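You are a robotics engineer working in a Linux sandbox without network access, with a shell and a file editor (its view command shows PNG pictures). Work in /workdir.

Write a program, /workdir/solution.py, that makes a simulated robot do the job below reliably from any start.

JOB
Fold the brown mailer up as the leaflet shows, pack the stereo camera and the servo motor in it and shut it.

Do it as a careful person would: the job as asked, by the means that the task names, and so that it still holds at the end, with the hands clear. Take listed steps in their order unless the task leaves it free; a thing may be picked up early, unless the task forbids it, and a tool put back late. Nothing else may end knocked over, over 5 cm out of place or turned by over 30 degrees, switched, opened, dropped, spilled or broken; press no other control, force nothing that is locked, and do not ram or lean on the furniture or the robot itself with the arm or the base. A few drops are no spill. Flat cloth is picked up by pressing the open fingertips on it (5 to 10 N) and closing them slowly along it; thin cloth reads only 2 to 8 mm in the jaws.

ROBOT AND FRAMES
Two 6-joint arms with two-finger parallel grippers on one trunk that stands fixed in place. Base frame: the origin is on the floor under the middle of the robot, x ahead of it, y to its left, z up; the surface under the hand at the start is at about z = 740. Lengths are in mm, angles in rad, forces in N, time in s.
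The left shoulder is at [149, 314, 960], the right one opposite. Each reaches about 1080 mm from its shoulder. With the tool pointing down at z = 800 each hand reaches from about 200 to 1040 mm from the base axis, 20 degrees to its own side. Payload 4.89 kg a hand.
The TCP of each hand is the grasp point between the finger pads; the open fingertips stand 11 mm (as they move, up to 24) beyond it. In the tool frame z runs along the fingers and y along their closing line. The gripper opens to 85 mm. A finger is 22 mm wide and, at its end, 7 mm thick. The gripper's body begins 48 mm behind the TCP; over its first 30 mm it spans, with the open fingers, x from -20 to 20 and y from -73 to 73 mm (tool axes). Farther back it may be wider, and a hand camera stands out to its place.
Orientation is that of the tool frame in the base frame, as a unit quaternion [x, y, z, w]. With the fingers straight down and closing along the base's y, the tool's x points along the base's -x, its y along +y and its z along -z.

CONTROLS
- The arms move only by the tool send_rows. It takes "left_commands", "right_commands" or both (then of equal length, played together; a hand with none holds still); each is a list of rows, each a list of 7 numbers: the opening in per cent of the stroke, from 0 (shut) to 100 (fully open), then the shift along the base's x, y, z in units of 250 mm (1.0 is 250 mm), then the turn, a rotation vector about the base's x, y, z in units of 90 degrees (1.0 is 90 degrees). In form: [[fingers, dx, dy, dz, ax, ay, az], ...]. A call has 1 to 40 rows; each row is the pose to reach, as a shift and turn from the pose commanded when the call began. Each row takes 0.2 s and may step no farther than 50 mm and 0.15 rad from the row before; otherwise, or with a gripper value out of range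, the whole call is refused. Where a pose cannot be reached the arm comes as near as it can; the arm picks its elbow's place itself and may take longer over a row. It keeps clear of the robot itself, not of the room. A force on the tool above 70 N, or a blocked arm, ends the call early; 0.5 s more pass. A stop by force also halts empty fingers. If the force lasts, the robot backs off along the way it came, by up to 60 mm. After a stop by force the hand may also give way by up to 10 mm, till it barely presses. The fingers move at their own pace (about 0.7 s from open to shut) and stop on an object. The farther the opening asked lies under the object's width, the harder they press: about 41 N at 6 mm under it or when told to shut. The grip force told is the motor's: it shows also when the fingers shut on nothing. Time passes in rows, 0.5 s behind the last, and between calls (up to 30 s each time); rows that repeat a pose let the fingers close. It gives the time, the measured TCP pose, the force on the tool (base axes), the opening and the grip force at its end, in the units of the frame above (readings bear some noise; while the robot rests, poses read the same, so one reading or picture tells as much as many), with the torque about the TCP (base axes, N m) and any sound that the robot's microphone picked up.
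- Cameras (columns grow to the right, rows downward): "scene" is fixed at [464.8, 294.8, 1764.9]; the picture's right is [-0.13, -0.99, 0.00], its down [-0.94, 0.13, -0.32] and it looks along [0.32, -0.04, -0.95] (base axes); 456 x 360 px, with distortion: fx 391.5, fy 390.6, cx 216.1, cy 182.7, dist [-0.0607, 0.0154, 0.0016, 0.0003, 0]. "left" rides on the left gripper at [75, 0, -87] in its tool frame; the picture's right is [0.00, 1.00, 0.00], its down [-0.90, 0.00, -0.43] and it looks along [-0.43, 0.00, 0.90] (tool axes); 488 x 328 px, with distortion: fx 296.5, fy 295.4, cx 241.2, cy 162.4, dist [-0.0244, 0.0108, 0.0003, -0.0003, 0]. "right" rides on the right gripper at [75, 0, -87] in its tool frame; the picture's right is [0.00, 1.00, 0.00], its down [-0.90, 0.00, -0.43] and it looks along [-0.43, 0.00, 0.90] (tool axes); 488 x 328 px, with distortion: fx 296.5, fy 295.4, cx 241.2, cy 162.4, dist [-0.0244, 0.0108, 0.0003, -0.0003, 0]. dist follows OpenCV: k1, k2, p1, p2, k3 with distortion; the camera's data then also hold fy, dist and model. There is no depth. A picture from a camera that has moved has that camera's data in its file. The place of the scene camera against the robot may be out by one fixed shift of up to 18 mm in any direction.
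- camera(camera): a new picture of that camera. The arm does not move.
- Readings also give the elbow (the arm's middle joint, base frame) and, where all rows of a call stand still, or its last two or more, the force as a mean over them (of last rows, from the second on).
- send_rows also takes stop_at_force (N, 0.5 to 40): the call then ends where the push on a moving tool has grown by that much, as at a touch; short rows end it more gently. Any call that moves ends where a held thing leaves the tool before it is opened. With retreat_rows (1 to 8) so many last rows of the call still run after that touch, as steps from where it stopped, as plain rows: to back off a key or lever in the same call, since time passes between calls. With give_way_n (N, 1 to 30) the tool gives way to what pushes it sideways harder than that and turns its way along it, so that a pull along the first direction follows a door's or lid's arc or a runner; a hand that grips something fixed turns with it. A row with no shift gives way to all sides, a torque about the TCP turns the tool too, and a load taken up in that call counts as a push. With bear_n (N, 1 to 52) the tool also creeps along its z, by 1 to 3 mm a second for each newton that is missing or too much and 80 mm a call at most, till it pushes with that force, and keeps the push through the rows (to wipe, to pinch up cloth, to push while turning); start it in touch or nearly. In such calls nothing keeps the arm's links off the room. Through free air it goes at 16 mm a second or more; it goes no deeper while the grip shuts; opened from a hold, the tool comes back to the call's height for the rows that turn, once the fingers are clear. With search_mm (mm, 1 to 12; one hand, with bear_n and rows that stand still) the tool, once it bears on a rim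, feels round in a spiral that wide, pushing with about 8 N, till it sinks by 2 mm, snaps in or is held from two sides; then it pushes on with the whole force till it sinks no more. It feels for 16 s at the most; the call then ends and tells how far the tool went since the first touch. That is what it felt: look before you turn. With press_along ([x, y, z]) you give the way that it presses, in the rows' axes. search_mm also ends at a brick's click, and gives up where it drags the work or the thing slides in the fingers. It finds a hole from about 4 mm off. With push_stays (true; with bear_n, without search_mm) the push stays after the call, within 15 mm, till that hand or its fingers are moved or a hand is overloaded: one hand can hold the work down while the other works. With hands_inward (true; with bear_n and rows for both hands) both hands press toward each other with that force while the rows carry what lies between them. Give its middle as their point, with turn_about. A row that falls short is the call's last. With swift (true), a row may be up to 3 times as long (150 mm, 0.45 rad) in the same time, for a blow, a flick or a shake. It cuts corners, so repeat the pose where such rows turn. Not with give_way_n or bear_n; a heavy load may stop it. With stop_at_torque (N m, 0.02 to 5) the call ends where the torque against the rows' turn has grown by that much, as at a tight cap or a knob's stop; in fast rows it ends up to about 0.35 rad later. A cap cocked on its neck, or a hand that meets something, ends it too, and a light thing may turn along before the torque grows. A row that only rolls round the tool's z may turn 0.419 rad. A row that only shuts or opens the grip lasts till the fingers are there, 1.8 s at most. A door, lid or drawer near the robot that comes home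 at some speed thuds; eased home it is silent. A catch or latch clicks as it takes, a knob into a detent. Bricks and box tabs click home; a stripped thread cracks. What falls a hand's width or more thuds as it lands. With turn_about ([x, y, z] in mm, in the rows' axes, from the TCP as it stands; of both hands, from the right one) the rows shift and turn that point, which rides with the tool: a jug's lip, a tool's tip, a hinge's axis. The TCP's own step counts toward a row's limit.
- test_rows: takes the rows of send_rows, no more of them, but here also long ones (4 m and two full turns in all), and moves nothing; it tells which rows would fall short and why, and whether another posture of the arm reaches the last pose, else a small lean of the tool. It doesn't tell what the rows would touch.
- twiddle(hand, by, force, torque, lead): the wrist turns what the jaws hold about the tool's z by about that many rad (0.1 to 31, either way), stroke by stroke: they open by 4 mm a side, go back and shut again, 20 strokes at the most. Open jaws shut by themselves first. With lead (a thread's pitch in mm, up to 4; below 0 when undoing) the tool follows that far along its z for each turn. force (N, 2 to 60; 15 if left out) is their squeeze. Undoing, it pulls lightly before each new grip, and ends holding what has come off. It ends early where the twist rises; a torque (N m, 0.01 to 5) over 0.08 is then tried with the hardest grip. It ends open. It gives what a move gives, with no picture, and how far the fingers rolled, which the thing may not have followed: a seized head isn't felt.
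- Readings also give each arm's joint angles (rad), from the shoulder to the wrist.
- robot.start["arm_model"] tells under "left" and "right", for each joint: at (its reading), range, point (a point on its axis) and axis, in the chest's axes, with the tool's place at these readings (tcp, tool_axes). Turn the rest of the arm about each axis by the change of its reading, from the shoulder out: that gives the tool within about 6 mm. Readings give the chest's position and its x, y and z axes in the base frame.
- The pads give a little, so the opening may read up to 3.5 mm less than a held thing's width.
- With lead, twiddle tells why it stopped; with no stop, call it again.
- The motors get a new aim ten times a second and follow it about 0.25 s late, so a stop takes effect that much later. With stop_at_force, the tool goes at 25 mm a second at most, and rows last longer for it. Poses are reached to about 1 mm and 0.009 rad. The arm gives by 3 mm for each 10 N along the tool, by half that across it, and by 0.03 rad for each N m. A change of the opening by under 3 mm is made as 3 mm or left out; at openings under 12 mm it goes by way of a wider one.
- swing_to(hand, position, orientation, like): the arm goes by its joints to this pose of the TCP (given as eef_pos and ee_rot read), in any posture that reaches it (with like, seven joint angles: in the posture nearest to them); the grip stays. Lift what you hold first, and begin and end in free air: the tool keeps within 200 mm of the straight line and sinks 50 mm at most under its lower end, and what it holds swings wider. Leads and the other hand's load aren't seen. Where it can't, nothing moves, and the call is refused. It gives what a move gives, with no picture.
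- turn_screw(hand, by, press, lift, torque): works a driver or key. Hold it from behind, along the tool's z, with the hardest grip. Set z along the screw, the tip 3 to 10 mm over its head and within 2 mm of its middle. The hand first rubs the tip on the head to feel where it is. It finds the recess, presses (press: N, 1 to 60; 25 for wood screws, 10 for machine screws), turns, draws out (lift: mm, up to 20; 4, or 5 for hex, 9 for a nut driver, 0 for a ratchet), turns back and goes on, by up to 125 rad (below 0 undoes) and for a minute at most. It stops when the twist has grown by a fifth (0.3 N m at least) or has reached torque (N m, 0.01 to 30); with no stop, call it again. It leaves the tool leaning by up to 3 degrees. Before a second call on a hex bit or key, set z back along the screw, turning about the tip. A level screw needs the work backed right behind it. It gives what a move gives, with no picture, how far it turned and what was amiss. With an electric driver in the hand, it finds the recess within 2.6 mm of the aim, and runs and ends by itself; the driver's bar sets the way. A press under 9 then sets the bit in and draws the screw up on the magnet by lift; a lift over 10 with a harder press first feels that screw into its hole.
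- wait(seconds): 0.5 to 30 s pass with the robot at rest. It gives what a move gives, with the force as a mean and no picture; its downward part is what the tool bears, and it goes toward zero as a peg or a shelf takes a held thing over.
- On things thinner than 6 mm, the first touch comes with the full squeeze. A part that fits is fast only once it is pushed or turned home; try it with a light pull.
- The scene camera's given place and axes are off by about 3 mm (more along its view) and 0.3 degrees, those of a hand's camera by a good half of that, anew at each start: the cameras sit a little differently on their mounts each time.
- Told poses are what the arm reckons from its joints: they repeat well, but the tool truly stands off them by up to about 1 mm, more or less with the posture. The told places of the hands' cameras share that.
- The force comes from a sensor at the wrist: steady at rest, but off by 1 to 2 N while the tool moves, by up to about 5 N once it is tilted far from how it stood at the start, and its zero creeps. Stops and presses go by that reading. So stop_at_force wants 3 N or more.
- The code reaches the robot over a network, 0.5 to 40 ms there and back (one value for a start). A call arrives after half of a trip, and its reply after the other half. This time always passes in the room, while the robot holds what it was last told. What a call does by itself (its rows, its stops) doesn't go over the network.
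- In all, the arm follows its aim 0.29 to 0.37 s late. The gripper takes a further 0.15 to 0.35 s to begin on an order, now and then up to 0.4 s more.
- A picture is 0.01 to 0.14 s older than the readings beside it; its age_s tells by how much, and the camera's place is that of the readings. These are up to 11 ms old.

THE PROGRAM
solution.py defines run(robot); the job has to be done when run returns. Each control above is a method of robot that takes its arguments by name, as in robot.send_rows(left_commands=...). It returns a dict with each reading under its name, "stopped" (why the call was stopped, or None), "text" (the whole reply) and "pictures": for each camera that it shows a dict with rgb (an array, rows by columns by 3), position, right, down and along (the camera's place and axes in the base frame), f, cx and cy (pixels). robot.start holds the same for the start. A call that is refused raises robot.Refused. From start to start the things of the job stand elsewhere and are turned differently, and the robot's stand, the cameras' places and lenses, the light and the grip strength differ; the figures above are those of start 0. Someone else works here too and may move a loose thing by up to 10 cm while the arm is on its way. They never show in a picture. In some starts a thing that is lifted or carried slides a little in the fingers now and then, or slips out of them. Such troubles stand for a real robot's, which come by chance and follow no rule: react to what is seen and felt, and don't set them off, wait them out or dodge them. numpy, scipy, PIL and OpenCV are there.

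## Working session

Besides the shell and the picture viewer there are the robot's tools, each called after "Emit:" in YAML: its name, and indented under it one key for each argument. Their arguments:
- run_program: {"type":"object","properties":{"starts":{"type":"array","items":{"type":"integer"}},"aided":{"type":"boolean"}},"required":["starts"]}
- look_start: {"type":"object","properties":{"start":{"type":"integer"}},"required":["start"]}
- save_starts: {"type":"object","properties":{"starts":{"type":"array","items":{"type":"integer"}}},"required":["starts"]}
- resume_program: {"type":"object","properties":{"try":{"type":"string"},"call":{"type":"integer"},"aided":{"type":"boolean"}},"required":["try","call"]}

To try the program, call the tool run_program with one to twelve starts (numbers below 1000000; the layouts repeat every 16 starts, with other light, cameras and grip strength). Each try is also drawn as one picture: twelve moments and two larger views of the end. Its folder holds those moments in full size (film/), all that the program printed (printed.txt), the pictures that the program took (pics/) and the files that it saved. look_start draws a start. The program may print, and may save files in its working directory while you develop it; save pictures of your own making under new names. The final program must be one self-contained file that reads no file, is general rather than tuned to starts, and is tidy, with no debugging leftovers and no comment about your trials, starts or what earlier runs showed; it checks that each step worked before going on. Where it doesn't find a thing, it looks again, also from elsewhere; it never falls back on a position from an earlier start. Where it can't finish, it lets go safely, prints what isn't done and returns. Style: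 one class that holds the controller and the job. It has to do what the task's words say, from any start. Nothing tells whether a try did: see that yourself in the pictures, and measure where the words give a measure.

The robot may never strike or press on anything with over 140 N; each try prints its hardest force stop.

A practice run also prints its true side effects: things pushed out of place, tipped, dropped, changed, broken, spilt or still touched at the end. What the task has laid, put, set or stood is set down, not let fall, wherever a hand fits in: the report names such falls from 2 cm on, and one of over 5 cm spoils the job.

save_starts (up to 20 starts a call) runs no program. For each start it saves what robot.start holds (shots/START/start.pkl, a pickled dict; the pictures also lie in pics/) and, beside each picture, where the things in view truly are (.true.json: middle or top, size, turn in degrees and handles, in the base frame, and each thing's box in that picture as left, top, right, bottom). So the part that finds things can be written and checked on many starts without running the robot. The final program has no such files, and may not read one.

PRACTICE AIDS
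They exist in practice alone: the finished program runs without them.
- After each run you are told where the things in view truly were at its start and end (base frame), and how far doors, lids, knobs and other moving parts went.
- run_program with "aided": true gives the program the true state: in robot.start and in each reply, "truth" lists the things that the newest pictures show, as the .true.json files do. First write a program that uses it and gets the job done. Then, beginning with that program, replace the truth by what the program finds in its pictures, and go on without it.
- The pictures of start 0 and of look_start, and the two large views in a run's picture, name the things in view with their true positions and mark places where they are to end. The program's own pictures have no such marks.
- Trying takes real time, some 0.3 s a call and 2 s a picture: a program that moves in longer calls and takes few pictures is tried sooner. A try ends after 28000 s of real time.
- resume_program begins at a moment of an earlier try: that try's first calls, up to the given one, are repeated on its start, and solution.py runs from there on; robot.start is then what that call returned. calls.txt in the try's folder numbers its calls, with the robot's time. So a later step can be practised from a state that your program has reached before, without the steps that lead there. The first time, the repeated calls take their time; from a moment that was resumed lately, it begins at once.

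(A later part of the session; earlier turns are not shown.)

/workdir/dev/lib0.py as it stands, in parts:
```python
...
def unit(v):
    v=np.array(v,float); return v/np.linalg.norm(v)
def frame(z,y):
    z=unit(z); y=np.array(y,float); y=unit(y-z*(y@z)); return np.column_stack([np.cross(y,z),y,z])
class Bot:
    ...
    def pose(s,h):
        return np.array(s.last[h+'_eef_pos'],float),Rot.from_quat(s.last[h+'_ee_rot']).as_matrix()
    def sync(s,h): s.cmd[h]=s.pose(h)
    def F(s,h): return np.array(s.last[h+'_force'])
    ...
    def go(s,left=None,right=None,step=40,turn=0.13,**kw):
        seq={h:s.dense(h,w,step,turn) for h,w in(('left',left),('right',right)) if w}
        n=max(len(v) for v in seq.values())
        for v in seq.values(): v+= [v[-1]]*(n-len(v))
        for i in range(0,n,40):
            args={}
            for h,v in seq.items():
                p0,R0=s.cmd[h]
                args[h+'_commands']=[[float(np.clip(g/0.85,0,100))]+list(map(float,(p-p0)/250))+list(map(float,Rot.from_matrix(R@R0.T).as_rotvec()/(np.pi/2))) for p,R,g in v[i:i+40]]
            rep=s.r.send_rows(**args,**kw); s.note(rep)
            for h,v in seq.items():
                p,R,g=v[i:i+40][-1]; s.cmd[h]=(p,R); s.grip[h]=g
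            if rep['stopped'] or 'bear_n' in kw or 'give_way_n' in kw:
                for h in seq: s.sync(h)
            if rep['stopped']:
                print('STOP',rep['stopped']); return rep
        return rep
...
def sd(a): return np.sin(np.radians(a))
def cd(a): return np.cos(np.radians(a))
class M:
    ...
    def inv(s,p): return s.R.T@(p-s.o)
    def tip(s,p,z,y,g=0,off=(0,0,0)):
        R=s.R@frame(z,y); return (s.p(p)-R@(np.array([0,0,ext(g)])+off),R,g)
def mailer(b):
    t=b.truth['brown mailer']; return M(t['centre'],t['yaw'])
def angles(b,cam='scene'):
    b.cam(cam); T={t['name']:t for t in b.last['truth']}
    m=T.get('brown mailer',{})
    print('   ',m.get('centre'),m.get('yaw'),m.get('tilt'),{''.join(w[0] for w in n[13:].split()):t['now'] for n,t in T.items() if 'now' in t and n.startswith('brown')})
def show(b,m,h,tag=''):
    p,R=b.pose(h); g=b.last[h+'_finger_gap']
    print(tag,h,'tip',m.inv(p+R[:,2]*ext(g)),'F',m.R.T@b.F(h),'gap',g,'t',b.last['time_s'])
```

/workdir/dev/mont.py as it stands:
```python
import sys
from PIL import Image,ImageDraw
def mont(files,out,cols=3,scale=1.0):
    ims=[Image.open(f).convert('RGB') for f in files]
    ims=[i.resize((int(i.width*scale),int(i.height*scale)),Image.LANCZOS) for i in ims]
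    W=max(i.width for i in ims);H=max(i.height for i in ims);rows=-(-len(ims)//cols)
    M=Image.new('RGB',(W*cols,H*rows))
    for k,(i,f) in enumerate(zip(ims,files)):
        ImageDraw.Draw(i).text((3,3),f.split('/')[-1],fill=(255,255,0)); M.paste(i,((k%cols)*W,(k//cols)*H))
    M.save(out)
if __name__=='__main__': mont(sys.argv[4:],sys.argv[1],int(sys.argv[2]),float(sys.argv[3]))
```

View /workdir/pics/m1.png

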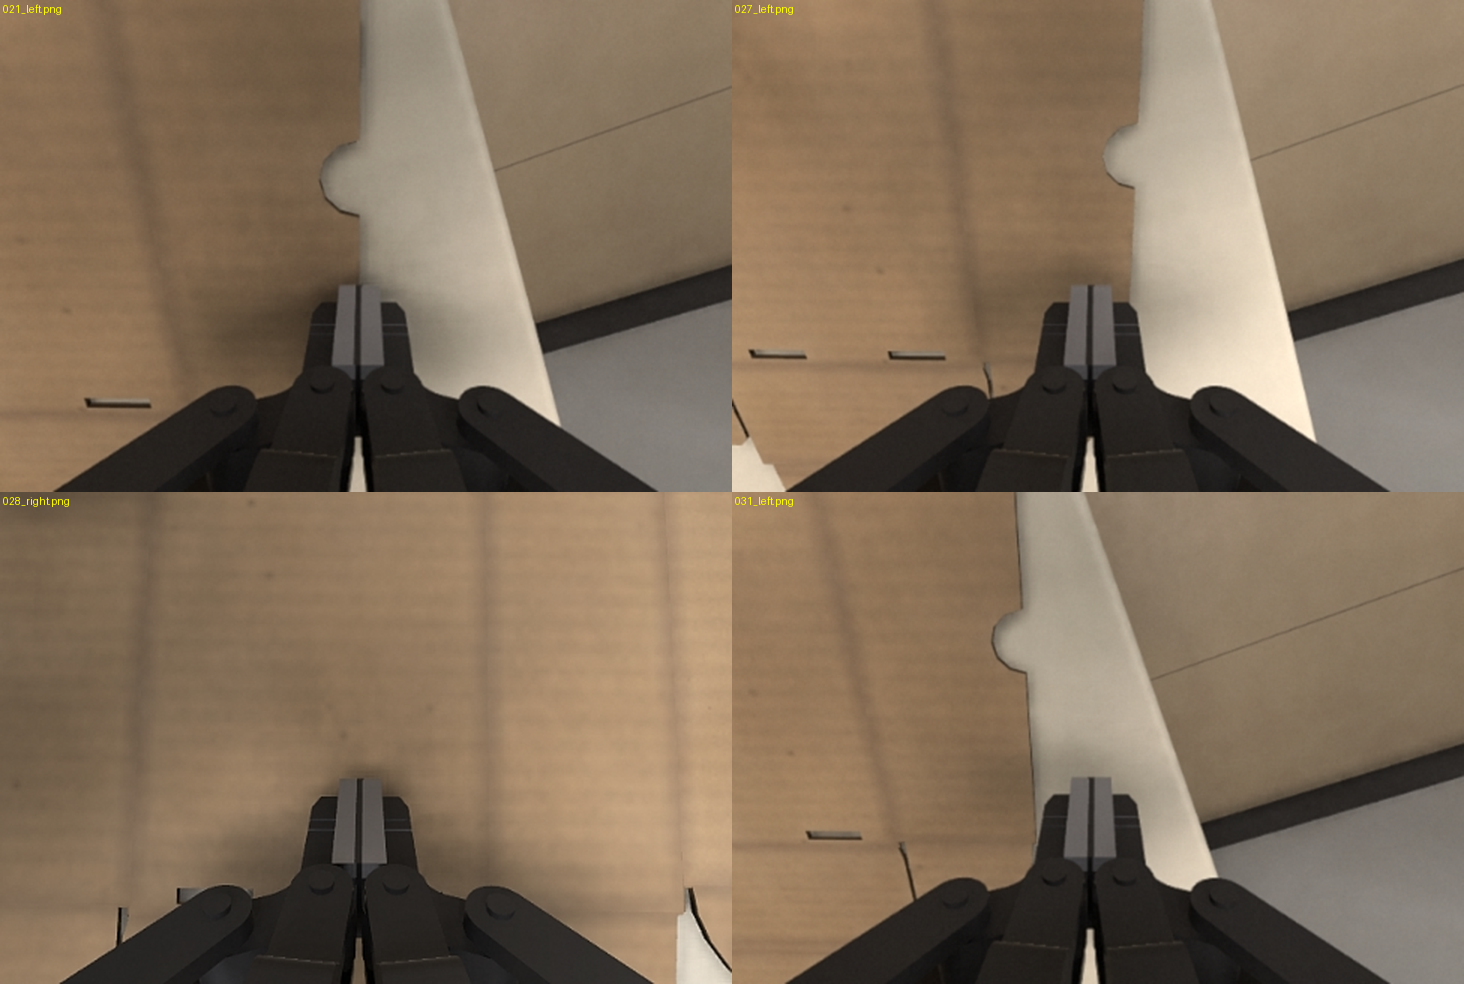

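```bash
cd /workdir; cat >> dev/lib0.py <<'EOF'
import builtins
_log=open('log.txt','w')
def print(*a,**k):
    builtins.print(*a,**k,file=_log,flush=True)
EOF
sed -i "s/print('STOP',rep\['stopped'\])/print('STOP',rep['stopped'][:75])/" dev/lib0.py
cat > dev/e2.py <<'EOF'
def run(robot):
    b=Bot(robot); m=mailer(b)
    zr=[-sd(30),0,-cd(30)]; yr=[0,1,0]
    zl=[0,0,-1]; yl=[0,-1,0]
    r0=m.tip([55,15,80],zr,yr); l0=m.tip([-40,-128,80],zl,yl)
    b.go(right=[(None,None,0),r0],left=[(None,None,0),l0])
    b.go(right=[m.tip([55,15,14],zr,yr)],left=[m.tip([-40,-128,10],zl,yl)])
    b.go(right=[m.tip([55,15,-5],zr,yr)],step=2,stop_at_force=4)
    b.go(right=[(b.cmd['right'][0]-Z*8,None)]*3); show(b,m,'right','press')
    for tilt,dz in((0,-.5),(10,-.5),(-10,-.5)):
        print('TILT',tilt,dz)
        zl=[0,sd(tilt),-cd(tilt)]
        T=lambda v,z:m.tip([-40,v,z],zl,yl,0,(0,-7,0))
        z0=14*sd(max(tilt,0))+dz
        b.go(left=[T(-122,8),T(-122,z0)],step=4); show(b,m,'left','down')
        b.go(left=[T(-105,z0)],step=1,stop_at_force=5); show(b,m,'left','edge')
        v=m.inv(b.pose('left')[0]+b.pose('left')[1]@[0,-7,24])[1]; r=-54-v-1.; print('r',r)
        for a in(0,3,6,10,20,30):
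            b.go(left=[T(-54-r*cd(a),z0+r*sd(a)-min(a/4,5))]*2,step=2); show(b,m,'left',a)
        angles(b,'left')
        b.go(left=[T(-130,25)]*3,step=10); angles(b,'left')
EOF
cat dev/lib0.py dev/e2.py > solution.py
```

```text
(no output)
```

Emit:
run_program:
  starts: [4]
  aided: true

```text
start 4: the program ran to its end; ended at 58 s after 37 calls; force stops 0; side effects: parts mailer is still touched; picture: runs/004_start4/film.png
truly, at the start (base frame, mm): brown mailer middle [715.0, 139.0, 741.0], turned 159.0 degrees; stereo camera middle [1025.0, 136.0, 750.0], turned 119.0 degrees; brown mailer inside top [713.0, 135.0, 743.0], turned 159.0 degrees; servo motor middle [448.0, 20.0, 749.0], turned -177.0 degrees; brown mailer right front ear middle [643.0, 255.0, 741.0], turned to -0.0 degrees (shut 90.0, open 0.0); brown mailer front wall middle [745.0, 216.0, 741.0], turned to 0.0 degrees (shut 90.0, open 0.0); brown mailer tuck flap middle [626.0, -88.0, 741.0], turned to -0.0 degrees (shut 90.0, open 0.0); mailer leaflet middle [775.0, -251.0, 873.0], turned -179.0 degrees; brown mailer right outer wall middle [605.0, 182.0, 741.0], turned to -0.0 degrees (shut 90.0, open 0.0); brown mailer right wall top middle [574.0, 194.0, 741.0], turned to 0.0 degrees (shut 90.0, open 0.0); brown mailer right lid wing middle [562.0, 20.0, 741.0], turned to 0.0 degrees (shut 90.0, open 0.0); brown mailer lid middle [654.0, -15.0, 741.0], turned to -0.0 degrees (shut 90.0, open 0.0); brown mailer right inner wall middle [544.0, 206.0, 741.0], turned to 0.0 degrees (shut 90.0, open 0.0); brown mailer left front ear middle [846.0, 176.0, 741.0], turned to -0.0 degrees (shut 90.0, open 0.0); brown mailer left lid wing middle [746.0, -51.0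, 741.0], turned to 0.0 degrees (shut 90.0, open 0.0); brown mailer right back ear middle [584.0, 102.0, 741.0], turned to 0.0 degrees (shut 90.0, open 0.0)
truly, at the end (base frame, mm): brown mailer middle [713.0, 136.0, 742.0], turned 157.0 degrees; stereo camera middle [1025.0, 136.0, 750.0], turned 119.0 degrees; brown mailer inside top [712.0, 132.0, 743.0], turned 157.0 degrees; brown mailer right outer wall middle [604.0, 181.0, 742.0], turned to 0.0 degrees (shut 90.0, open 0.0); brown mailer front wall middle [745.0, 212.0, 742.0], turned to -0.0 degrees (shut 90.0, open 0.0); brown mailer right back ear middle [581.0, 102.0, 742.0], turned to 0.0 degrees (shut 90.0, open 0.0); brown mailer right wall top middle [574.0, 194.0, 742.0], turned to -0.0 degrees (shut 90.0, open 0.0); brown mailer back wall middle [681.0, 58.0, 741.0], turned to 0.0 degrees (shut 90.0, open 0.0); brown mailer left front ear middle [845.0, 170.0, 742.0], turned to 0.0 degrees (shut 90.0, open 0.0); brown mailer right front ear middle [645.0, 253.0, 742.0], turned to 0.0 degrees (shut 90.0, open 0.0); brown mailer right inner wall middle [544.0, 206.0, 742.0], turned to -0.0 degrees (shut 90.0, open 0.0); brown mailer right lid wing middle [558.0, 20.0, 742.0], turned to 0.0 degrees (shut 90.0, open 0.0); brown mailer left outer wall middle [822.0, 90.0, 742.0], turned to 0.0 degrees (shut 90.0, open 0.0); brown mailer lid middle [650.0, -17.0, 741.0], turned to 0.0 degrees (shut 90.0, open 0.0); brown mailer left wall top middle [852.0, 78.0, 742.0], turned to -0.0 degrees (shut 90.0, open 0.0); brown mailer left back ear middle [782.0, 18.0, 742.0], turned to 0.0 degrees (shut 90.0, open 0.0)
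truly, parts that move: brown mailer right front ear turns from 90 (shut) to 0 (open) degrees: -0 at the start, -0 to -0 on the way, 0 at the end; brown mailer front wall turns from 90 (shut) to 0 (open) degrees: 0 at the start, 0 to 0 on the way, -0 at the end; brown mailer tuck flap turns from 90 (shut) to 0 (open) degrees: -0 at the start, -0 to -0 on the way, -0 at the end; brown mailer right outer wall turns from 90 (shut) to 0 (open) degrees: -0 at the start, -0 to -0 on the way, 0 at the end; brown mailer right wall top turns from 90 (shut) to 0 (open) degrees: 0 at the start, 0 to 0 on the way, -0 at the end; brown mailer right lid wing turns from 90 (shut) to 0 (open) degrees: 0 at the start, 0 to 0 on the way, 0 at the end; brown mailer lid turns from 90 (shut) to 0 (open) degrees: -0 at the start, -0 to -0 on the way, 0 at the end; brown mailer right inner wall turns from 90 (shut) to 0 (open) degrees: 0 at the start, 0 to 0 on the way, -0 at the end
```

```bash
cd /workdir; cat $(ls -d runs/*/ | tail -1)log.txt | cut -c1-130
```

```text
STOP stopped in row 6 (right hand): the force on the tool changed by as much as 
press right tip [54.4 14.5  7.8] F [ 1.7  4.7 14.7] gap 0.0 t 10.3
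TILT 0 -0.5
down left tip [ -39.1 -129.1   -0.2] F [-0.  -0.2  0. ] gap 0.0 t 11.8
STOP stopped in row 15 (left hand): the force on the tool changed by as much as 
edge left tip [ -39.8 -117.5   -0.2] F [-1.1  0.2  1.2] gap 0.0 t 15.3
r 55.473393424812244
0 left tip [ -40.  -117.4   -0.2] F [ 0.6 -2.3  1.9] gap 0.0 t 16.4
3 left tip [ -39.8 -117.4    1.2] F [-0.7 -0.8 -0.5] gap 0.0 t 17.6
6 left tip [ -40.4 -116.3    3.1] F [ 0.5 -0.7 -1.2] gap 0.0 t 18.9
10 left tip [ -40.1 -116.4    6.1] F [-0.7 -0.6 -0.6] gap 0.0 t 20.2
20 left tip [ -39.7 -114.2   12.9] F [-0.4 -0.  -0.5] gap 0.0 t 21.8
30 left tip [ -40.3 -109.8   21.3] F [ 0.4 -0.5 -0.6] gap 0.0 t 23.7
    [714.0, 138.0, 741.0] 158.0 0 {'row': 0.0, 'fw': 0.0, 'rbe': 0.0, 'lfe': 0.0, 'rwt': -0.0, 'bw': 0.0, 'rfe': 0.0, 'riw': -0.0,
    [714.0, 138.0, 741.0] 158.0 0 {'row': 0.0, 'fw': 0.0, 'rbe': 0.0, 'rwt': -0.0, 'bw': 0.0, 'lfe': 0.0, 'rfe': 0.0, 'riw': -0.0,
TILT 10 -0.5
down left tip [ -39.7 -129.2    0.9] F [ 0.2 -0.3  0. ] gap 0.0 t 27.5
edge left tip [ -40.  -113.5    1.8] F [ 0.4 -2.2  2.3] gap 0.0 t 31.6
r 51.60161473765295
0 left tip [ -40.1 -113.4    1.8] F [ 0.5 -1.8  2.1] gap 0.0 t 32.6
3 left tip [ -40.1 -113.4    2. ] F [ 0.1 -0.6  0. ] gap 0.0 t 33.7
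6 left tip [ -40.  -113.5    4.3] F [ 0.6 -0.7 -0.7] gap 0.0 t 34.7
10 left tip [ -39.5 -112.1    7.3] F [-0.1 -0.4 -0.2] gap 0.0 t 36.0
20 left tip [ -40.3 -110.3   13.8] F [ 0.9 -0.7 -0.5] gap 0.0 t 37.6
30 left tip [ -39.3 -106.1   21.2] F [-0.5 -0.6 -0.6] gap 0.0 t 39.5
    [714.0, 138.0, 741.0] 158.0 0 {'row': 0.0, 'fw': 0.0, 'rbe': 0.0, 'lfe': 0.0, 'rwt': -0.0, 'bw': 0.0, 'rfe': 0.0, 'riw': -0.0,
    [714.0, 138.0, 741.0] 158.0 0 {'row': 0.0, 'rbe': 0.0, 'fw': 0.0, 'rwt': -0.0, 'bw': 0.0, 'lfe': 0.0, 'rfe': 0.0, 'riw': -0.0,
TILT -10 -0.5
down left tip [ -40.  -129.9    0.6] F [-0.1 -0.3 -0.4] gap 0.0 t 43.9
STOP stopped in row 17 (left hand): the force on the tool changed by as much as 
edge left tip [ -40.3 -113.5    3. ] F [-0.  -1.1  2. ] gap 0.0 t 48.1
r 51.58335003344433
0 left tip [ -40.1 -113.5    2.3] F [-0.9 -2.2  6.6] gap 0.0 t 49.4
3 left tip [ -39.9 -113.1    2.5] F [-0.6 -2.7  3.7] gap 0.0 t 50.4
6 left tip [ -40.  -113.1    2.7] F [ 0.2 -1.6  1.7] gap 0.0 t 51.5
10 left tip [ -39.7 -112.4    4.8] F [ 0.2 -0.6 -0.7] gap 0.0 t 52.7
20 left tip [ -39.6 -109.8   10.8] F [-0.3 -0.6 -0.9] gap 0.0 t 54.4
30 left tip [ -40.  -106.    18.9] F [-0.4 -0.7 -0.6] gap 0.0 t 56.3
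    [713.0, 136.0, 742.0] 157.0 0 {'fw': -0.0, 'row': 0.0, 'lfe': 0.0, 'rbe': 0.0, 'rwt': -0.0, 'bw': 0.0, 'rfe': 0.0, 'riw': -0.0
    [713.0, 136.0, 742.0] 157.0 0 {'row': 0.0, 'fw': -0.0, 'rbe': 0.0, 'rwt': -0.0, 'bw': 0.0, 'lfe': 0.0, 'rfe': 0.0, 'riw': -0.0
```

```bash
cd /workdir; cat > dev/e2.py <<'EOF'
def run(robot):
    b=Bot(robot); m=mailer(b)
    zr=unit([-.55,-.35,-.76]); yr=[-.35,.55,0]
    zl=[0,0,-1]; yl=[0,-1,0]
    r0=m.tip([35,35,80],zr,yr); l0=m.tip([35,-90,80],zl,yl,85)
    b.go(right=[(None,None,0),r0],left=[(None,None,85),l0])
    b.go(right=[m.tip([35,35,14],zr,yr)])
    b.go(right=[m.tip([35,35,-5],zr,yr)],step=2,stop_at_force=4)
    b.go(right=[(b.cmd['right'][0]-Z*8,None)]*3); show(b,m,'right','press')
    for tilt,dz,f in((5,-.5,6),(12,-.5,6)):
        print('TILT',tilt,dz)
        zl=[0,sd(tilt),-cd(tilt)]
        T=lambda v,z:m.tip([35,v,z],zl,yl,85,(0,42.5,0))
        def sh(tag):
            p,R=b.pose('left'); q=m.inv(p+R@[0,42.5,11]); print(tag,q,m.R.T@b.F('left'),b.last['left_finger_gap']); return q
        z0=7*sd(tilt)+dz
        b.go(left=[T(-117,8),T(-117,z0-2)],step=4); sh('down')
        b.go(left=[T(-117,z0)]*2,step=4); sh('down')
        for v in(-113,-112,-111,-110,-109,-108):
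            b.go(left=[T(v,z0)]*2,step=1); q=sh(v)
            if (m.R.T@b.F('left'))[1]<-f: break
        r=-54-v
        for a in(2,4,6,10,20,30):
            b.go(left=[T(-54-r*cd(a),z0+r*sd(a)-min(a/4,5))]*2,step=2); sh(a)
        angles(b,'left')
        b.go(left=[T(-130,25)]*3,step=10); angles(b,'left')
EOF
cat dev/lib0.py dev/e2.py > solution.py; cat > dev/last.sh <<'EOF'
#!/bin/bash
cat $(ls -d /workdir/runs/*/ | tail -1)log.txt | cut -c1-${1:-170}; tail -5 $(ls -d /workdir/runs/*/ | tail -1)printed.txt
EOF
chmod +x dev/last.sh
```

```text
(no output)
```

Emit:
run_program:
  starts: [4]
  aided: true

```text
start 4: the program ran to its end; ended at 53 s after 38 calls; force stops 0; side effects: none; picture: runs/005_start4/film.png
truly, at the start (base frame, mm): brown mailer middle [715.0, 139.0, 741.0], turned 159.0 degrees; stereo camera middle [1025.0, 136.0, 750.0], turned 119.0 degrees; brown mailer inside top [713.0, 135.0, 743.0], turned 159.0 degrees; servo motor middle [448.0, 20.0, 749.0], turned -177.0 degrees; brown mailer right front ear middle [643.0, 255.0, 741.0], turned to -0.0 degrees (shut 90.0, open 0.0); brown mailer front wall middle [745.0, 216.0, 741.0], turned to 0.0 degrees (shut 90.0, open 0.0); brown mailer tuck flap middle [626.0, -88.0, 741.0], turned to -0.0 degrees (shut 90.0, open 0.0); mailer leaflet middle [775.0, -251.0, 873.0], turned -179.0 degrees; brown mailer right outer wall middle [605.0, 182.0, 741.0], turned to -0.0 degrees (shut 90.0, open 0.0); brown mailer right wall top middle [574.0, 194.0, 741.0], turned to 0.0 degrees (shut 90.0, open 0.0); brown mailer right lid wing middle [562.0, 20.0, 741.0], turned to 0.0 degrees (shut 90.0, open 0.0); brown mailer lid middle [654.0, -15.0, 741.0], turned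 to -0.0 degrees (shut 90.0, open 0.0); brown mailer right inner wall middle [544.0, 206.0, 741.0], turned to 0.0 degrees (shut 90.0, open 0.0); brown mailer left front ear middle [846.0, 176.0, 741.0], turned to -0.0 degrees (shut 90.0, open 0.0); brown mailer left lid wing middle [746.0, -51.0, 741.0], turned to 0.0 degrees (shut 90.0, open 0.0); brown mailer right back ear middle [584.0, 102.0, 741.0], turned to 0.0 degrees (shut 90.0, open 0.0)
truly, at the end (base frame, mm): brown mailer middle [713.0, 135.0, 742.0], turned 159.0 degrees; stereo camera middle [1025.0, 136.0, 750.0], turned 119.0 degrees; brown mailer inside top [712.0, 131.0, 743.0], turned 159.0 degrees; servo motor middle [448.0, 20.0, 749.0], turned -177.0 degrees; brown mailer front wall middle [743.0, 213.0, 742.0], turned to -0.0 degrees (shut 90.0, open 0.0); brown mailer back wall middle [683.0, 57.0, 741.0], turned to 0.0 degrees (shut 90.0, open 0.0); brown mailer right back ear middle [582.0, 97.0, 742.0], turned to 0.0 degrees (shut 90.0, open 0.0); brown mailer right front ear middle [641.0, 251.0, 742.0], turned to -0.0 degrees (shut 90.0, open 0.0); brown mailer lid middle [654.0, -19.0, 742.0], turned to 0.0 degrees (shut 90.0, open 0.0); brown mailer right outer wall middle [603.0, 177.0, 742.0], turned to 0.0 degrees (shut 90.0, open 0.0); brown mailer right wall top middle [572.0, 189.0, 742.0], turned to -0.0 degrees (shut 90.0, open 0.0); brown mailer left front ear middle [844.0, 173.0, 742.0], turned to 0.0 degrees (shut 90.0, open 0.0); brown mailer right inner wall middle [542.0, 201.0, 742.0], turned to -0.0 degrees (shut 90.0, open 0.0); brown mailer left back ear middle [785.0, 19.0, 742.0], turned to 0.0 degrees (shut 90.0, open 0.0); brown mailer left lid wing middle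 [746.0, -55.0, 742.0], turned to -0.0 degrees (shut 90.0, open 0.0); brown mailer tuck flap middle [626.0, -92.0, 742.0], turned to -0.0 degrees (shut 90.0, open 0.0)
truly, parts that move: brown mailer right front ear turns from 90 (shut) to 0 (open) degrees: -0 at the start, -0 to -0 on the way, -0 at the end; brown mailer front wall turns from 90 (shut) to 0 (open) degrees: 0 at the start, 0 to 0 on the way, -0 at the end; brown mailer tuck flap turns from 90 (shut) to 0 (open) degrees: -0 at the start, -0 to -0 on the way, -0 at the end; brown mailer right outer wall turns from 90 (shut) to 0 (open) degrees: -0 at the start, -0 to -0 on the way, 0 at the end; brown mailer right wall top turns from 90 (shut) to 0 (open) degrees: 0 at the start, 0 to 0 on the way, -0 at the end; brown mailer right lid wing turns from 90 (shut) to 0 (open) degrees: 0 at the start, 0 to 0 on the way, -0 at the end; brown mailer lid turns from 90 (shut) to 0 (open) degrees: -0 at the start, -0 to -0 on the way, 0 at the end; brown mailer right inner wall turns from 90 (shut) to 0 (open) degrees: 0 at the start, 0 to 0 on the way, -0 at the end
```

```bash
/workdir/dev/last.sh 130
```

```text
press right tip [38.7 69.6 16. ] F [ 0.7  0.8 -0.5] gap 0.0 t 10.8
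TILT 5 -0.5
down [  34.8 -117.4    0.1] [-1.6 -0.6  3.3] 85.2
down [  34.8 -117.3    0.1] [-0.2 -0.4  0.6] 85.2
-113 [  35.2 -112.8    0.1] [-0.3 -0.7 -0.4] 85.2
-112 [  34.9 -111.9    0.2] [ 0.  -0.9 -0.2] 85.2
-111 [  35.2 -111.     0.2] [-0.3 -0.3  0.3] 85.2
-110 [  35.  -110.3    0.1] [-0.1 -0.6  0.1] 85.2
-109 [  35.8 -109.     0.4] [-0.3 -0.1 -0.3] 85.2
-108 [  35.2 -108.1    0.3] [ 0.2 -0.9 -0.4] 85.2
2 [  35.2 -107.9    1.2] [ 0.2 -0.5 -0.1] 85.2
4 [  35.2 -108.1    2.2] [ 0.  -0.4 -0.3] 85.2
6 [  35.3 -108.2    4.4] [ 0.1 -0.1 -0.2] 85.2
10 [  35.  -108.2    6.5] [-0.5 -0.7 -0.9] 85.2
20 [  35.3 -104.5   13.7] [ 0.1 -0.1 -0.9] 85.2
30 [  35.7 -101.2   21.8] [ 0.1 -0.2 -0.7] 85.2
    [713.0, 135.0, 742.0] 159.0 0 {'fw': -0.0, 'bw': 0.0, 'rbe': 0.0, 'rfe': -0.0, 'l': 0.0, 'rlw': -0.0, 'row': 0.0, 'rwt': -0.0,
    [713.0, 135.0, 742.0] 159.0 0 {'fw': -0.0, 'bw': 0.0, 'rbe': 0.0, 'rfe': -0.0, 'l': 0.0, 'row': 0.0, 'rlw': -0.0, 'rwt': -0.0,
TILT 12 -0.5
down [  35.3 -117.8    0.4] [ 1.2 -0.5  3.3] 85.5
down [  35.4 -117.6    1.2] [ 0.6 -0.2  0.5] 85.2
-113 [  35.6 -112.7    1.2] [ 0.1 -0.5 -0.1] 85.2
-112 [  35.4 -112.     1.2] [-0.  -0.2  0.2] 85.2
-111 [  35.4 -112.     1.2] [-0.  -0.4  0.2] 85.2
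-110 [  35.9 -110.7    1.2] [-0.1 -0.4 -0.6] 85.2
-109 [  35.5 -109.8    1.2] [ 0.  -0.4 -0.4] 85.2
-108 [  35.5 -108.6    1.3] [-0.1 -0.5 -0.3] 85.2
2 [  36.2 -108.4    2.2] [ 0.2 -0.5  0.3] 85.2
4 [  36.2 -108.5    3.2] [ 0.3  0.  -0.1] 85.2
6 [  36.  -107.2    5.3] [ 0.3 -0.5  0.1] 85.2
10 [  35.9 -107.6    7.6] [ 0.5 -0.5 -0.7] 85.2
20 [  36.3 -105.1   15.1] [ 0.1 -1.3 -0.4] 85.2
30 [  35.7 -101.3   22.9] [ 0.5 -0.8 -0.7] 85.2
    [713.0, 135.0, 742.0] 159.0 0 {'fw': -0.0, 'bw': 0.0, 'rbe': 0.0, 'rfe': -0.0, 'l': 0.0, 'rlw': -0.0, 'row': 0.0, 'rwt': -0.0,
    [713.0, 135.0, 742.0] 159.0 0 {'fw': -0.0, 'bw': 0.0, 'rbe': 0.0, 'rfe': -0.0, 'l': 0.0, 'row': 0.0, 'rlw': -0.0, 'rwt': -0.0,
```

```bash
cd /workdir; P=runs/005_start4; python3 -c "
from PIL import Image; print(Image.open('$P/film/05_'+__import__('os').listdir('$P/film').__class__(sorted(__import__('os').listdir('$P/film')))[5][3:]).size)"; python3 dev/mont.py pics/m1.png 2 1.5 $P/film/03* $(ls $P/pics/*left.png | tail -1)
```

```text
(640, 400)
```

View /workdir/pics/m1.png

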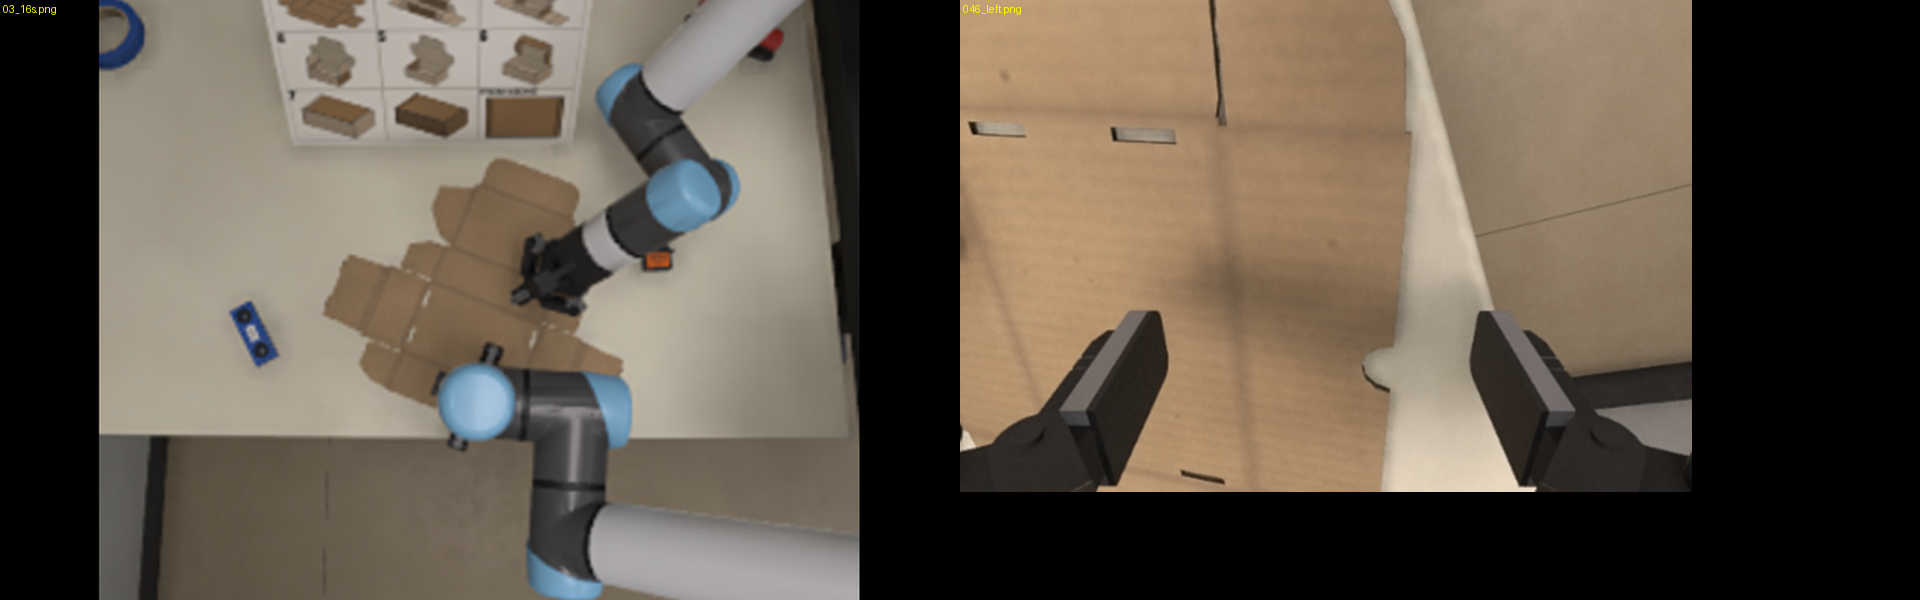

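```bash
cd /workdir; cat >> dev/lib0.py <<'EOF'
def test(b,**way):
    args={}
    for h,w in way.items():
        p0,R0=b.cmd[h]
        args[h+'_commands']=[[float(np.clip(g/0.85,0,100))]+list(map(float,(p-p0)/250))+list(map(float,Rot.from_matrix(R@R0.T).as_rotvec()/(np.pi/2))) for p,R,g in w]
    return b.r.test_rows(**args)
def extra(rep):
    return [l for l in rep['text'].split('\n') if not l.startswith(('left_','right_','chest','time_s','left joints','right joints'))]
EOF
cat > dev/e2.py <<'EOF'
def run(robot):
    b=Bot(robot); m=mailer(b)
    zr=unit([-.55,-.35,-.76]); yr=[-.35,.55,0]
    zl=[0,0,-1]; yl=[0,-1,0]
    r0=m.tip([35,35,80],zr,yr); l0=m.tip([35,-90,80],zl,yl,85)
    rep=test(b,right=[r0],left=[l0]); print(list(rep.keys()),rep['text'])
    rep=b.go(right=[(None,None,0),r0],left=[(None,None,85),l0]); print(extra(rep),rep['stopped'])
    show(b,m,'right');show(b,m,'left'); b.sync('left'); b.sync('right')
    # clearance between the hands
    D=[0,0,-1]
    def P(p,z,y,g): return (np.array(p,float),frame(z,y),g)
    def probe(tag,zl,yl,zr,yr,g):
        t=time.time()
        b.go(left=[P([600,250,950],zl,yl,g)],right=[P([600,-250,950],zr,yr,g)])
        rep=b.go(left=[P([600,0,950],zl,yl,g)],right=[P([600,0,950],zr,yr,g)],step=10)
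        print(tag,b.pose('left')[0],b.pose('right')[0],extra(rep),round(time.time()-t,1)); b.sync('left'); b.sync('right')
    probe('side by side y-y shut',D,[0,1,0],D,[0,1,0],0)
    probe('side by side y-y open',D,[0,1,0],D,[0,1,0],85)
    probe('back to back x-x shut',D,[-1,0,0],D,[1,0,0],0)
    for a in(20,35,50):
        probe('back to back tilted %d'%a,[0,-sd(a),-cd(a)],[-1,0,0],[0,sd(a),-cd(a)],[1,0,0],0)
    probe('y-y tilted 35',[0,-sd(35),-cd(35)],[0,1,0],[0,sd(35),-cd(35)],[0,1,0],0)
    probe('cam-cam tilted 35',[0,-sd(35),-cd(35)],[1,0,0],[0,sd(35),-cd(35)],[-1,0,0],0)
EOF
cat dev/lib0.py dev/e2.py > solution.py
```

```text
(no output)
```

Emit:
run_program:
  starts: [4]
  aided: true

```text
start 4: the program ran to its end; ended at 70 s after 18 calls; force stops 5, the hardest at 95 N; side effects: none; picture: runs/006_start4/film.png
truly, at the start (base frame, mm): brown mailer middle [715.0, 139.0, 741.0], turned 159.0 degrees; stereo camera middle [1025.0, 136.0, 750.0], turned 119.0 degrees; brown mailer inside top [713.0, 135.0, 743.0], turned 159.0 degrees; servo motor middle [448.0, 20.0, 749.0], turned -177.0 degrees; brown mailer right front ear middle [643.0, 255.0, 741.0], turned to -0.0 degrees (shut 90.0, open 0.0); brown mailer front wall middle [745.0, 216.0, 741.0], turned to 0.0 degrees (shut 90.0, open 0.0); brown mailer tuck flap middle [626.0, -88.0, 741.0], turned to -0.0 degrees (shut 90.0, open 0.0); mailer leaflet middle [775.0, -251.0, 873.0], turned -179.0 degrees; brown mailer right outer wall middle [605.0, 182.0, 741.0], turned to -0.0 degrees (shut 90.0, open 0.0); brown mailer right wall top middle [574.0, 194.0, 741.0], turned to 0.0 degrees (shut 90.0, open 0.0); brown mailer right lid wing middle [562.0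, 20.0, 741.0], turned to 0.0 degrees (shut 90.0, open 0.0); brown mailer lid middle [654.0, -15.0, 741.0], turned to -0.0 degrees (shut 90.0, open 0.0); brown mailer right inner wall middle [544.0, 206.0, 741.0], turned to 0.0 degrees (shut 90.0, open 0.0); brown mailer left front ear middle [846.0, 176.0, 741.0], turned to -0.0 degrees (shut 90.0, open 0.0); brown mailer left lid wing middle [746.0, -51.0, 741.0], turned to 0.0 degrees (shut 90.0, open 0.0); brown mailer right back ear middle [584.0, 102.0, 741.0], turned to 0.0 degrees (shut 90.0, open 0.0)
truly, at the end (base frame, mm): brown mailer middle [715.0, 139.0, 741.0], turned 159.0 degrees; stereo camera middle [1025.0, 136.0, 750.0], turned 119.0 degrees; brown mailer inside top [713.0, 135.0, 743.0], turned 159.0 degrees; servo motor middle [448.0, 20.0, 749.0], turned -177.0 degrees; brown mailer right lid wing middle [562.0, 20.0, 741.0], turned to 0.0 degrees (shut 90.0, open 0.0); brown mailer lid middle [654.0, -15.0, 741.0], turned to -0.0 degrees (shut 90.0, open 0.0); brown mailer right back ear middle [584.0, 102.0, 741.0], turned to 0.0 degrees (shut 90.0, open 0.0); brown mailer tuck flap middle [626.0, -88.0, 741.0], turned to -0.0 degrees (shut 90.0, open 0.0); brown mailer back wall middle [684.0, 61.0, 741.0], turned to -0.0 degrees (shut 90.0, open 0.0); brown mailer left lid wing middle [746.0, -51.0, 741.0], turned to 0.0 degrees (shut 90.0, open 0.0); brown mailer right outer wall middle [605.0, 182.0, 741.0], turned to -0.0 degrees (shut 90.0, open 0.0); brown mailer right wall top middle [574.0, 194.0, 741.0], turned to 0.0 degrees (shut 90.0, open 0.0); brown mailer left back ear middle [786.0, 23.0, 741.0], turned to 0.0 degrees (shut 90.0, open 0.0); brown mailer right inner wall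 middle [544.0, 206.0, 741.0], turned to 0.0 degrees (shut 90.0, open 0.0); brown mailer left outer wall middle [824.0, 96.0, 741.0], turned to -0.0 degrees (shut 90.0, open 0.0); brown mailer right front ear middle [643.0, 255.0, 741.0], turned to -0.0 degrees (shut 90.0, open 0.0)
truly, parts that move: brown mailer right front ear turns from 90 (shut) to 0 (open) degrees: -0 at the start, -0 to -0 on the way, -0 at the end; brown mailer front wall turns from 90 (shut) to 0 (open) degrees: 0 at the start, 0 to 0 on the way, 0 at the end; brown mailer tuck flap turns from 90 (shut) to 0 (open) degrees: -0 at the start, -0 to -0 on the way, -0 at the end; brown mailer right outer wall turns from 90 (shut) to 0 (open) degrees: -0 at the start, -0 to -0 on the way, -0 at the end; brown mailer right wall top turns from 90 (shut) to 0 (open) degrees: 0 at the start, 0 to 0 on the way, 0 at the end; brown mailer right lid wing turns from 90 (shut) to 0 (open) degrees: 0 at the start, 0 to 0 on the way, 0 at the end; brown mailer lid turns from 90 (shut) to 0 (open) degrees: -0 at the start, -0 to -0 on the way, -0 at the end; brown mailer right inner wall turns from 90 (shut) to 0 (open) degrees: 0 at the start, 0 to 0 on the way, 0 at the end
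```

```bash
/workdir/dev/last.sh 700
```

```text
['stopped', 'text', 'right hand would fall short', 'truth', 'pictures'] right hand would fall short: row 1 (row 1: joint 6 at its end (1 is at the shoulder); short by 47.0 mm and 0.384 rad; another posture of the arm reaches the last pose)
['right hand out of reach, approached as far as the arm can: row 22 (row 22: joint 6 at its end (1 is at the shoulder); short by 16.0 mm and 0.14 rad)'] None
 right tip [ 38.6  68.5 109. ] F [ 0.8  1.3 -0.4] gap 0.0 t 5.9
 left tip [ 35.2 -90.2  80.1] F [ 0.3 -0.1 -0.5] gap 85.2 t 5.9
STOP stopped in row 22 (left hand): the arm was blocked (hand on the other arm);
side by side y-y shut [603.2  58.3 948.8] [602.8 -58.5 949.5] ['stops so far: 1', 'stopped in row 22 (left hand): the arm was blocked (hand on the other arm); the commanded pose is now the measured one'] 13.1
STOP stopped in row 22 (left hand): the force on the tool passed its limit at 78
side by side y-y open [602.6  73.8 948.7] [603.3 -68.2 948.7] ['left hand out of reach, approached as far as the arm can: row 21 (row 21: the arm would meet the other arm; short by 10.0 mm and 0.0 rad)', 'stops so far: 2, the hardest at 78 N', 'stopped in row 22 (left hand): the force on the tool passed its limit at 78 N (the readings are from after the stop) (hand on the other arm); the commanded pose is now the measured one'] 7.2
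STOP stopped in row 22 (left hand): the force on the tool passed its limit at 76
back to back x-x shut [607.6  77.9 951.3] [607.8 -77.7 952. ] ['left hand out of reach, approached as far as the arm can: row 21 (row 21: the arm would meet the other arm; short by 4.0 mm and 0.0 rad)', 'stops so far: 3, the hardest at 78 N', 'stopped in row 22 (left hand): the force on the tool passed its limit at 76 N (the readings are from after the stop) (hand on the other arm); the commanded pose is now the measured one'] 11.6
STOP stopped in row 25 (left hand): the force on the tool passed its limit at 72
back to back tilted 20 [611.4  42.  948.5] [610.8 -41.  949.7] ['stops so far: 4, the hardest at 78 N', 'stopped in row 25 (left hand): the force on the tool passed its limit at 72 N (the readings are from after the stop) (hand on the other arm); the commanded pose is now the measured one'] 9.3
back to back tilted 35 [603.4  21.2 953.5] [602.9 -22.4 952.7] ['stops so far: 4, the hardest at 78 N'] 11.4
STOP stopped in row 25 (left hand): the force on the tool passed its limit at 90
back to back tilted 50 [601.2  17.9 954.3] [600.7 -16.4 940.3] ['stops so far: 5, the hardest at 90 N', 'stopped in row 25 (left hand): the force on the tool passed its limit at 90 N (the readings are from after the stop) (hand on the other arm); the commanded pose is now the measured one'] 10.5
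y-y tilted 35 [602.1  17.1 950.8] [602.  -18.3 951.4] ['stops so far: 5, the hardest at 90 N'] 11.8
STOP stopped in row 25 (left hand): the force on the tool passed its limit at 95
cam-cam tilted 35 [602.2  19.5 946.6] [603.1 -19.7 952.3] ['stops so far: 6, the hardest at 95 N', 'stopped in row 25 (left hand): the force on the tool passed its limit at 95 N (the readings are from after the stop) (hand on the other arm); the commanded pose is now the measured one'] 11.2
```

```bash
cd /workdir; python3 - <<'EOF'
s=open('dev/lib0.py').read()
s=s.replace("            if rep['stopped'] or 'bear_n'","            if 'out of reach' in rep['text']: print('SHORT',extra(rep))\n            if rep['stopped'] or 'bear_n'")
open('dev/lib0.py','w').write(s)
EOF
cat > dev/e2.py <<'EOF'
def run(robot):
    b=Bot(robot); m=mailer(b)
    zr=unit([-.45,-.3,-.84]); yr=[-.55,-.35,0]
    zl=[0,0,-1]; yl=[0,-1,0]
    r0=m.tip([35,30,80],zr,yr); l0=m.tip([35,-90,80],zl,yl,85)
    b.go(right=[(None,None,0),r0],left=[(None,None,85),l0])
    b.go(right=[m.tip([35,30,12],zr,yr)])
    b.go(right=[m.tip([35,30,-5],zr,yr)],step=2,stop_at_force=4)
    b.go(right=[(b.cmd['right'][0]-Z*8,None)]*3); show(b,m,'right','press')
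    for tilt,dz,f in((5,-.5,6),(12,-.5,6)):
        print('TILT',tilt,dz)
        zl=[0,sd(tilt),-cd(tilt)]
        T=lambda v,z:m.tip([35,v,z],zl,yl,85,(0,42.5,0))
        def sh(tag):
            p,R=b.pose('left'); q=m.inv(p+R@[0,42.5,11]); print(tag,q,m.R.T@b.F('left'),b.last['left_finger_gap']); return q
        z0=7*sd(tilt)+dz
        b.go(left=[T(-117,8),T(-117,z0-2)],step=4); sh('down')
        b.go(left=[T(-117,z0)]*2,step=4); sh('down')
        for v in(-113,-112,-111,-110,-109,-108):
            b.go(left=[T(v,z0)]*2,step=1); q=sh(v)
            if (m.R.T@b.F('left'))[1]<-f: break
        r=-54-v
        for a in(2,4,6,10,20,30):
            b.go(left=[T(-54-r*cd(a),z0+r*sd(a)-min(a/4,5))]*2,step=2); sh(a)
        angles(b,'left')
        b.go(left=[T(-130,25)]*3,step=10); angles(b,'left')
EOF
cat dev/lib0.py dev/e2.py > solution.py
```

```text
(no output)
```

Emit:
run_program:
  starts: [4]
  aided: true

```text
start 4: the program ran to its end; ended at 49 s after 36 calls; force stops 0; side effects: parts mailer is still touched; picture: runs/007_start4/film.png
truly, at the start (base frame, mm): brown mailer middle [715.0, 139.0, 741.0], turned 159.0 degrees; stereo camera middle [1025.0, 136.0, 750.0], turned 119.0 degrees; brown mailer inside top [713.0, 135.0, 743.0], turned 159.0 degrees; servo motor middle [448.0, 20.0, 749.0], turned -177.0 degrees; brown mailer right front ear middle [643.0, 255.0, 741.0], turned to -0.0 degrees (shut 90.0, open 0.0); brown mailer front wall middle [745.0, 216.0, 741.0], turned to 0.0 degrees (shut 90.0, open 0.0); brown mailer tuck flap middle [626.0, -88.0, 741.0], turned to -0.0 degrees (shut 90.0, open 0.0); mailer leaflet middle [775.0, -251.0, 873.0], turned -179.0 degrees; brown mailer right outer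 wall middle [605.0, 182.0, 741.0], turned to -0.0 degrees (shut 90.0, open 0.0); brown mailer right wall top middle [574.0, 194.0, 741.0], turned to 0.0 degrees (shut 90.0, open 0.0); brown mailer right lid wing middle [562.0, 20.0, 741.0], turned to 0.0 degrees (shut 90.0, open 0.0); brown mailer lid middle [654.0, -15.0, 741.0], turned to -0.0 degrees (shut 90.0, open 0.0); brown mailer right inner wall middle [544.0, 206.0, 741.0], turned to 0.0 degrees (shut 90.0, open 0.0); brown mailer left front ear middle [846.0, 176.0, 741.0], turned to -0.0 degrees (shut 90.0, open 0.0); brown mailer left lid wing middle [746.0, -51.0, 741.0], turned to 0.0 degrees (shut 90.0, open 0.0); brown mailer right back ear middle [584.0, 102.0, 741.0], turned to 0.0 degrees (shut 90.0, open 0.0)
truly, at the end (base frame, mm): brown mailer middle [715.0, 138.0, 741.0], turned 159.0 degrees; stereo camera middle [1025.0, 136.0, 750.0], turned 119.0 degrees; brown mailer inside top [713.0, 135.0, 743.0], turned 159.0 degrees; brown mailer front wall middle [745.0, 216.0, 746.0], turned to 8.5 degrees (shut 90.0, open 0.0); brown mailer back wall middle [684.0, 60.0, 741.0], turned to 0.0 degrees (shut 90.0, open 0.0); brown mailer right back ear middle [584.0, 101.0, 742.0], turned to 0.0 degrees (shut 90.0, open 0.0); brown mailer right front ear middle [643.0, 254.0, 746.0], turned to -0.0 degrees (shut 90.0, open 0.0); brown mailer right outer wall middle [605.0, 181.0, 742.0], turned to 0.1 degrees (shut 90.0, open 0.0); brown mailer right wall top middle [574.0, 193.0, 742.0], turned to -0.0 degrees (shut 90.0, open 0.0); brown mailer lid middle [655.0, -16.0, 742.0], turned to 0.1 degrees (shut 90.0, open 0.0); brown mailer right lid wing middle [563.0, 19.0, 742.0], turned to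 0.0 degrees (shut 90.0, open 0.0); brown mailer right inner wall middle [544.0, 205.0, 742.0], turned to -0.0 degrees (shut 90.0, open 0.0); brown mailer left front ear middle [846.0, 175.0, 746.0], turned to -0.0 degrees (shut 90.0, open 0.0); brown mailer left back ear middle [786.0, 22.0, 742.0], turned to 0.0 degrees (shut 90.0, open 0.0); brown mailer left outer wall middle [825.0, 95.0, 742.0], turned to 0.1 degrees (shut 90.0, open 0.0); brown mailer left lid wing middle [746.0, -52.0, 742.0], turned to 0.0 degrees (shut 90.0, open 0.0)
truly, parts that move: brown mailer right front ear turns from 90 (shut) to 0 (open) degrees: -0 at the start, -0 to -0 on the way, -0 at the end; brown mailer front wall turns from 90 (shut) to 0 (open) degrees: 0 at the start, 0 to 27.5 on the way, 8.5 at the end; brown mailer tuck flap turns from 90 (shut) to 0 (open) degrees: -0 at the start, -0 to -0 on the way, -0 at the end; brown mailer right outer wall turns from 90 (shut) to 0 (open) degrees: -0 at the start, -0 to 0.1 on the way, 0.1 at the end; brown mailer right wall top turns from 90 (shut) to 0 (open) degrees: 0 at the start, 0 to 0 on the way, -0 at the end; brown mailer right lid wing turns from 90 (shut) to 0 (open) degrees: 0 at the start, 0 to 0 on the way, 0 at the end; brown mailer lid turns from 90 (shut) to 0 (open) degrees: -0 at the start, -0 to 0.1 on the way, 0.1 at the end; brown mailer right inner wall turns from 90 (shut) to 0 (open) degrees: 0 at the start, 0 to 0 on the way, -0 at the end
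```

```bash
/workdir/dev/last.sh 130
```

```text
STOP stopped in row 7 (right hand): the force on the tool changed by as much as 
press right tip [34.9 29.5  4. ] F [ 1.8  3.6 13.2] gap 0.0 t 8.3
TILT 5 -0.5
down [  35.7 -117.6   -0.3] [ 0.7 -0.4  3.4] 85.5
down [  35.8 -117.3    0.2] [-0.1 -0.6 -0.3] 85.2
-113 [  35.8 -112.7    0.2] [ 0.2 -1.4  0.2] 85.2
-112 [  35.7 -112.6    0.2] [ 0.5 -3.9 -0.6] 85.2
-111 [  35.7 -112.5    0.3] [ 0.5 -4.1 -0.5] 85.2
-110 [  35.7 -112.5    0.7] [-1.  -7.  -0.6] 85.2
2 [  35.8 -112.3    1.9] [-0.9 -7.  -1. ] 85.2
4 [  35.7 -112.     3. ] [-0.5 -7.  -0.8] 85.2
6 [  35.9 -112.     4. ] [-0.6 -7.  -1.1] 85.2
10 [  35.8 -111.6    6.8] [-0.6 -7.1 -1.1] 85.2
20 [  35.4 -110.2   13.8] [ 0.2 -8.3 -2. ] 85.5
30 [  35.7 -106.4   23.3] [ 1.  -9.7 -1.2] 85.5
    [714.0, 138.0, 742.0] 159.0 0 {'fw': 22.1, 'bw': 0.5, 'rfe': 0.0, 'rbe': 0.0, 'row': 0.1, 'rwt': -0.0, 'l': -0.0, 'rlw': 0.0, 
    [714.0, 138.0, 741.0] 159.0 0 {'fw': 4.6, 'bw': 0.1, 'rfe': 0.0, 'rbe': 0.0, 'row': 0.1, 'rwt': -0.0, 'l': -0.0, 'rlw': 0.0, '
TILT 12 -0.5
down [  36.  -117.1    0.6] [ 0.9 -0.6  2.7] 85.5
down [  36.2 -116.9    0.7] [ 0.5  0.1 -0.1] 85.2
-113 [  35.7 -112.9    0.9] [-0.2 -0.3 -0.3] 85.2
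-112 [  35.9 -111.7    1. ] [-0.1 -1.2 -0.2] 85.2
-111 [  35.9 -111.7    0.9] [ 0.3 -0.6 -0.1] 85.2
-110 [  35.9 -111.     1.4] [-1.3 -3.   0.1] 85.2
-109 [  35.9 -110.8    1.3] [ 0.6 -4.2  0.4] 85.2
-108 [  35.8 -110.7    1.8] [-0.5 -7.6  0.6] 85.2
2 [  35.9 -110.2    2.8] [-0.8 -7.6  0. ] 85.2
4 [  36.1 -110.3    4.3] [-0.9 -7.2 -0.4] 85.5
6 [  36.  -110.1    5.5] [-1.1 -7.5 -0.7] 85.5
10 [  36.1 -109.9    7.7] [-0.9 -5.9 -1.6] 85.2
20 [  35.7 -107.8   15.1] [ 0.7 -9.4 -1.6] 85.5
30 [  35.7 -104.    23.6] [  0.3 -10.4  -0.1] 85.5
    [714.0, 138.0, 742.0] 159.0 0 {'fw': 27.5, 'bw': 0.1, 'rfe': 0.0, 'rbe': 0.0, 'row': 0.1, 'rwt': -0.0, 'l': -0.0, 'rlw': 0.0, 
    [715.0, 138.0, 741.0] 159.0 0 {'fw': 8.5, 'bw': 0.0, 'rbe': 0.0, 'rfe': -0.0, 'row': 0.1, 'rwt': -0.0, 'l': 0.1, 'rlw': 0.0, '
```

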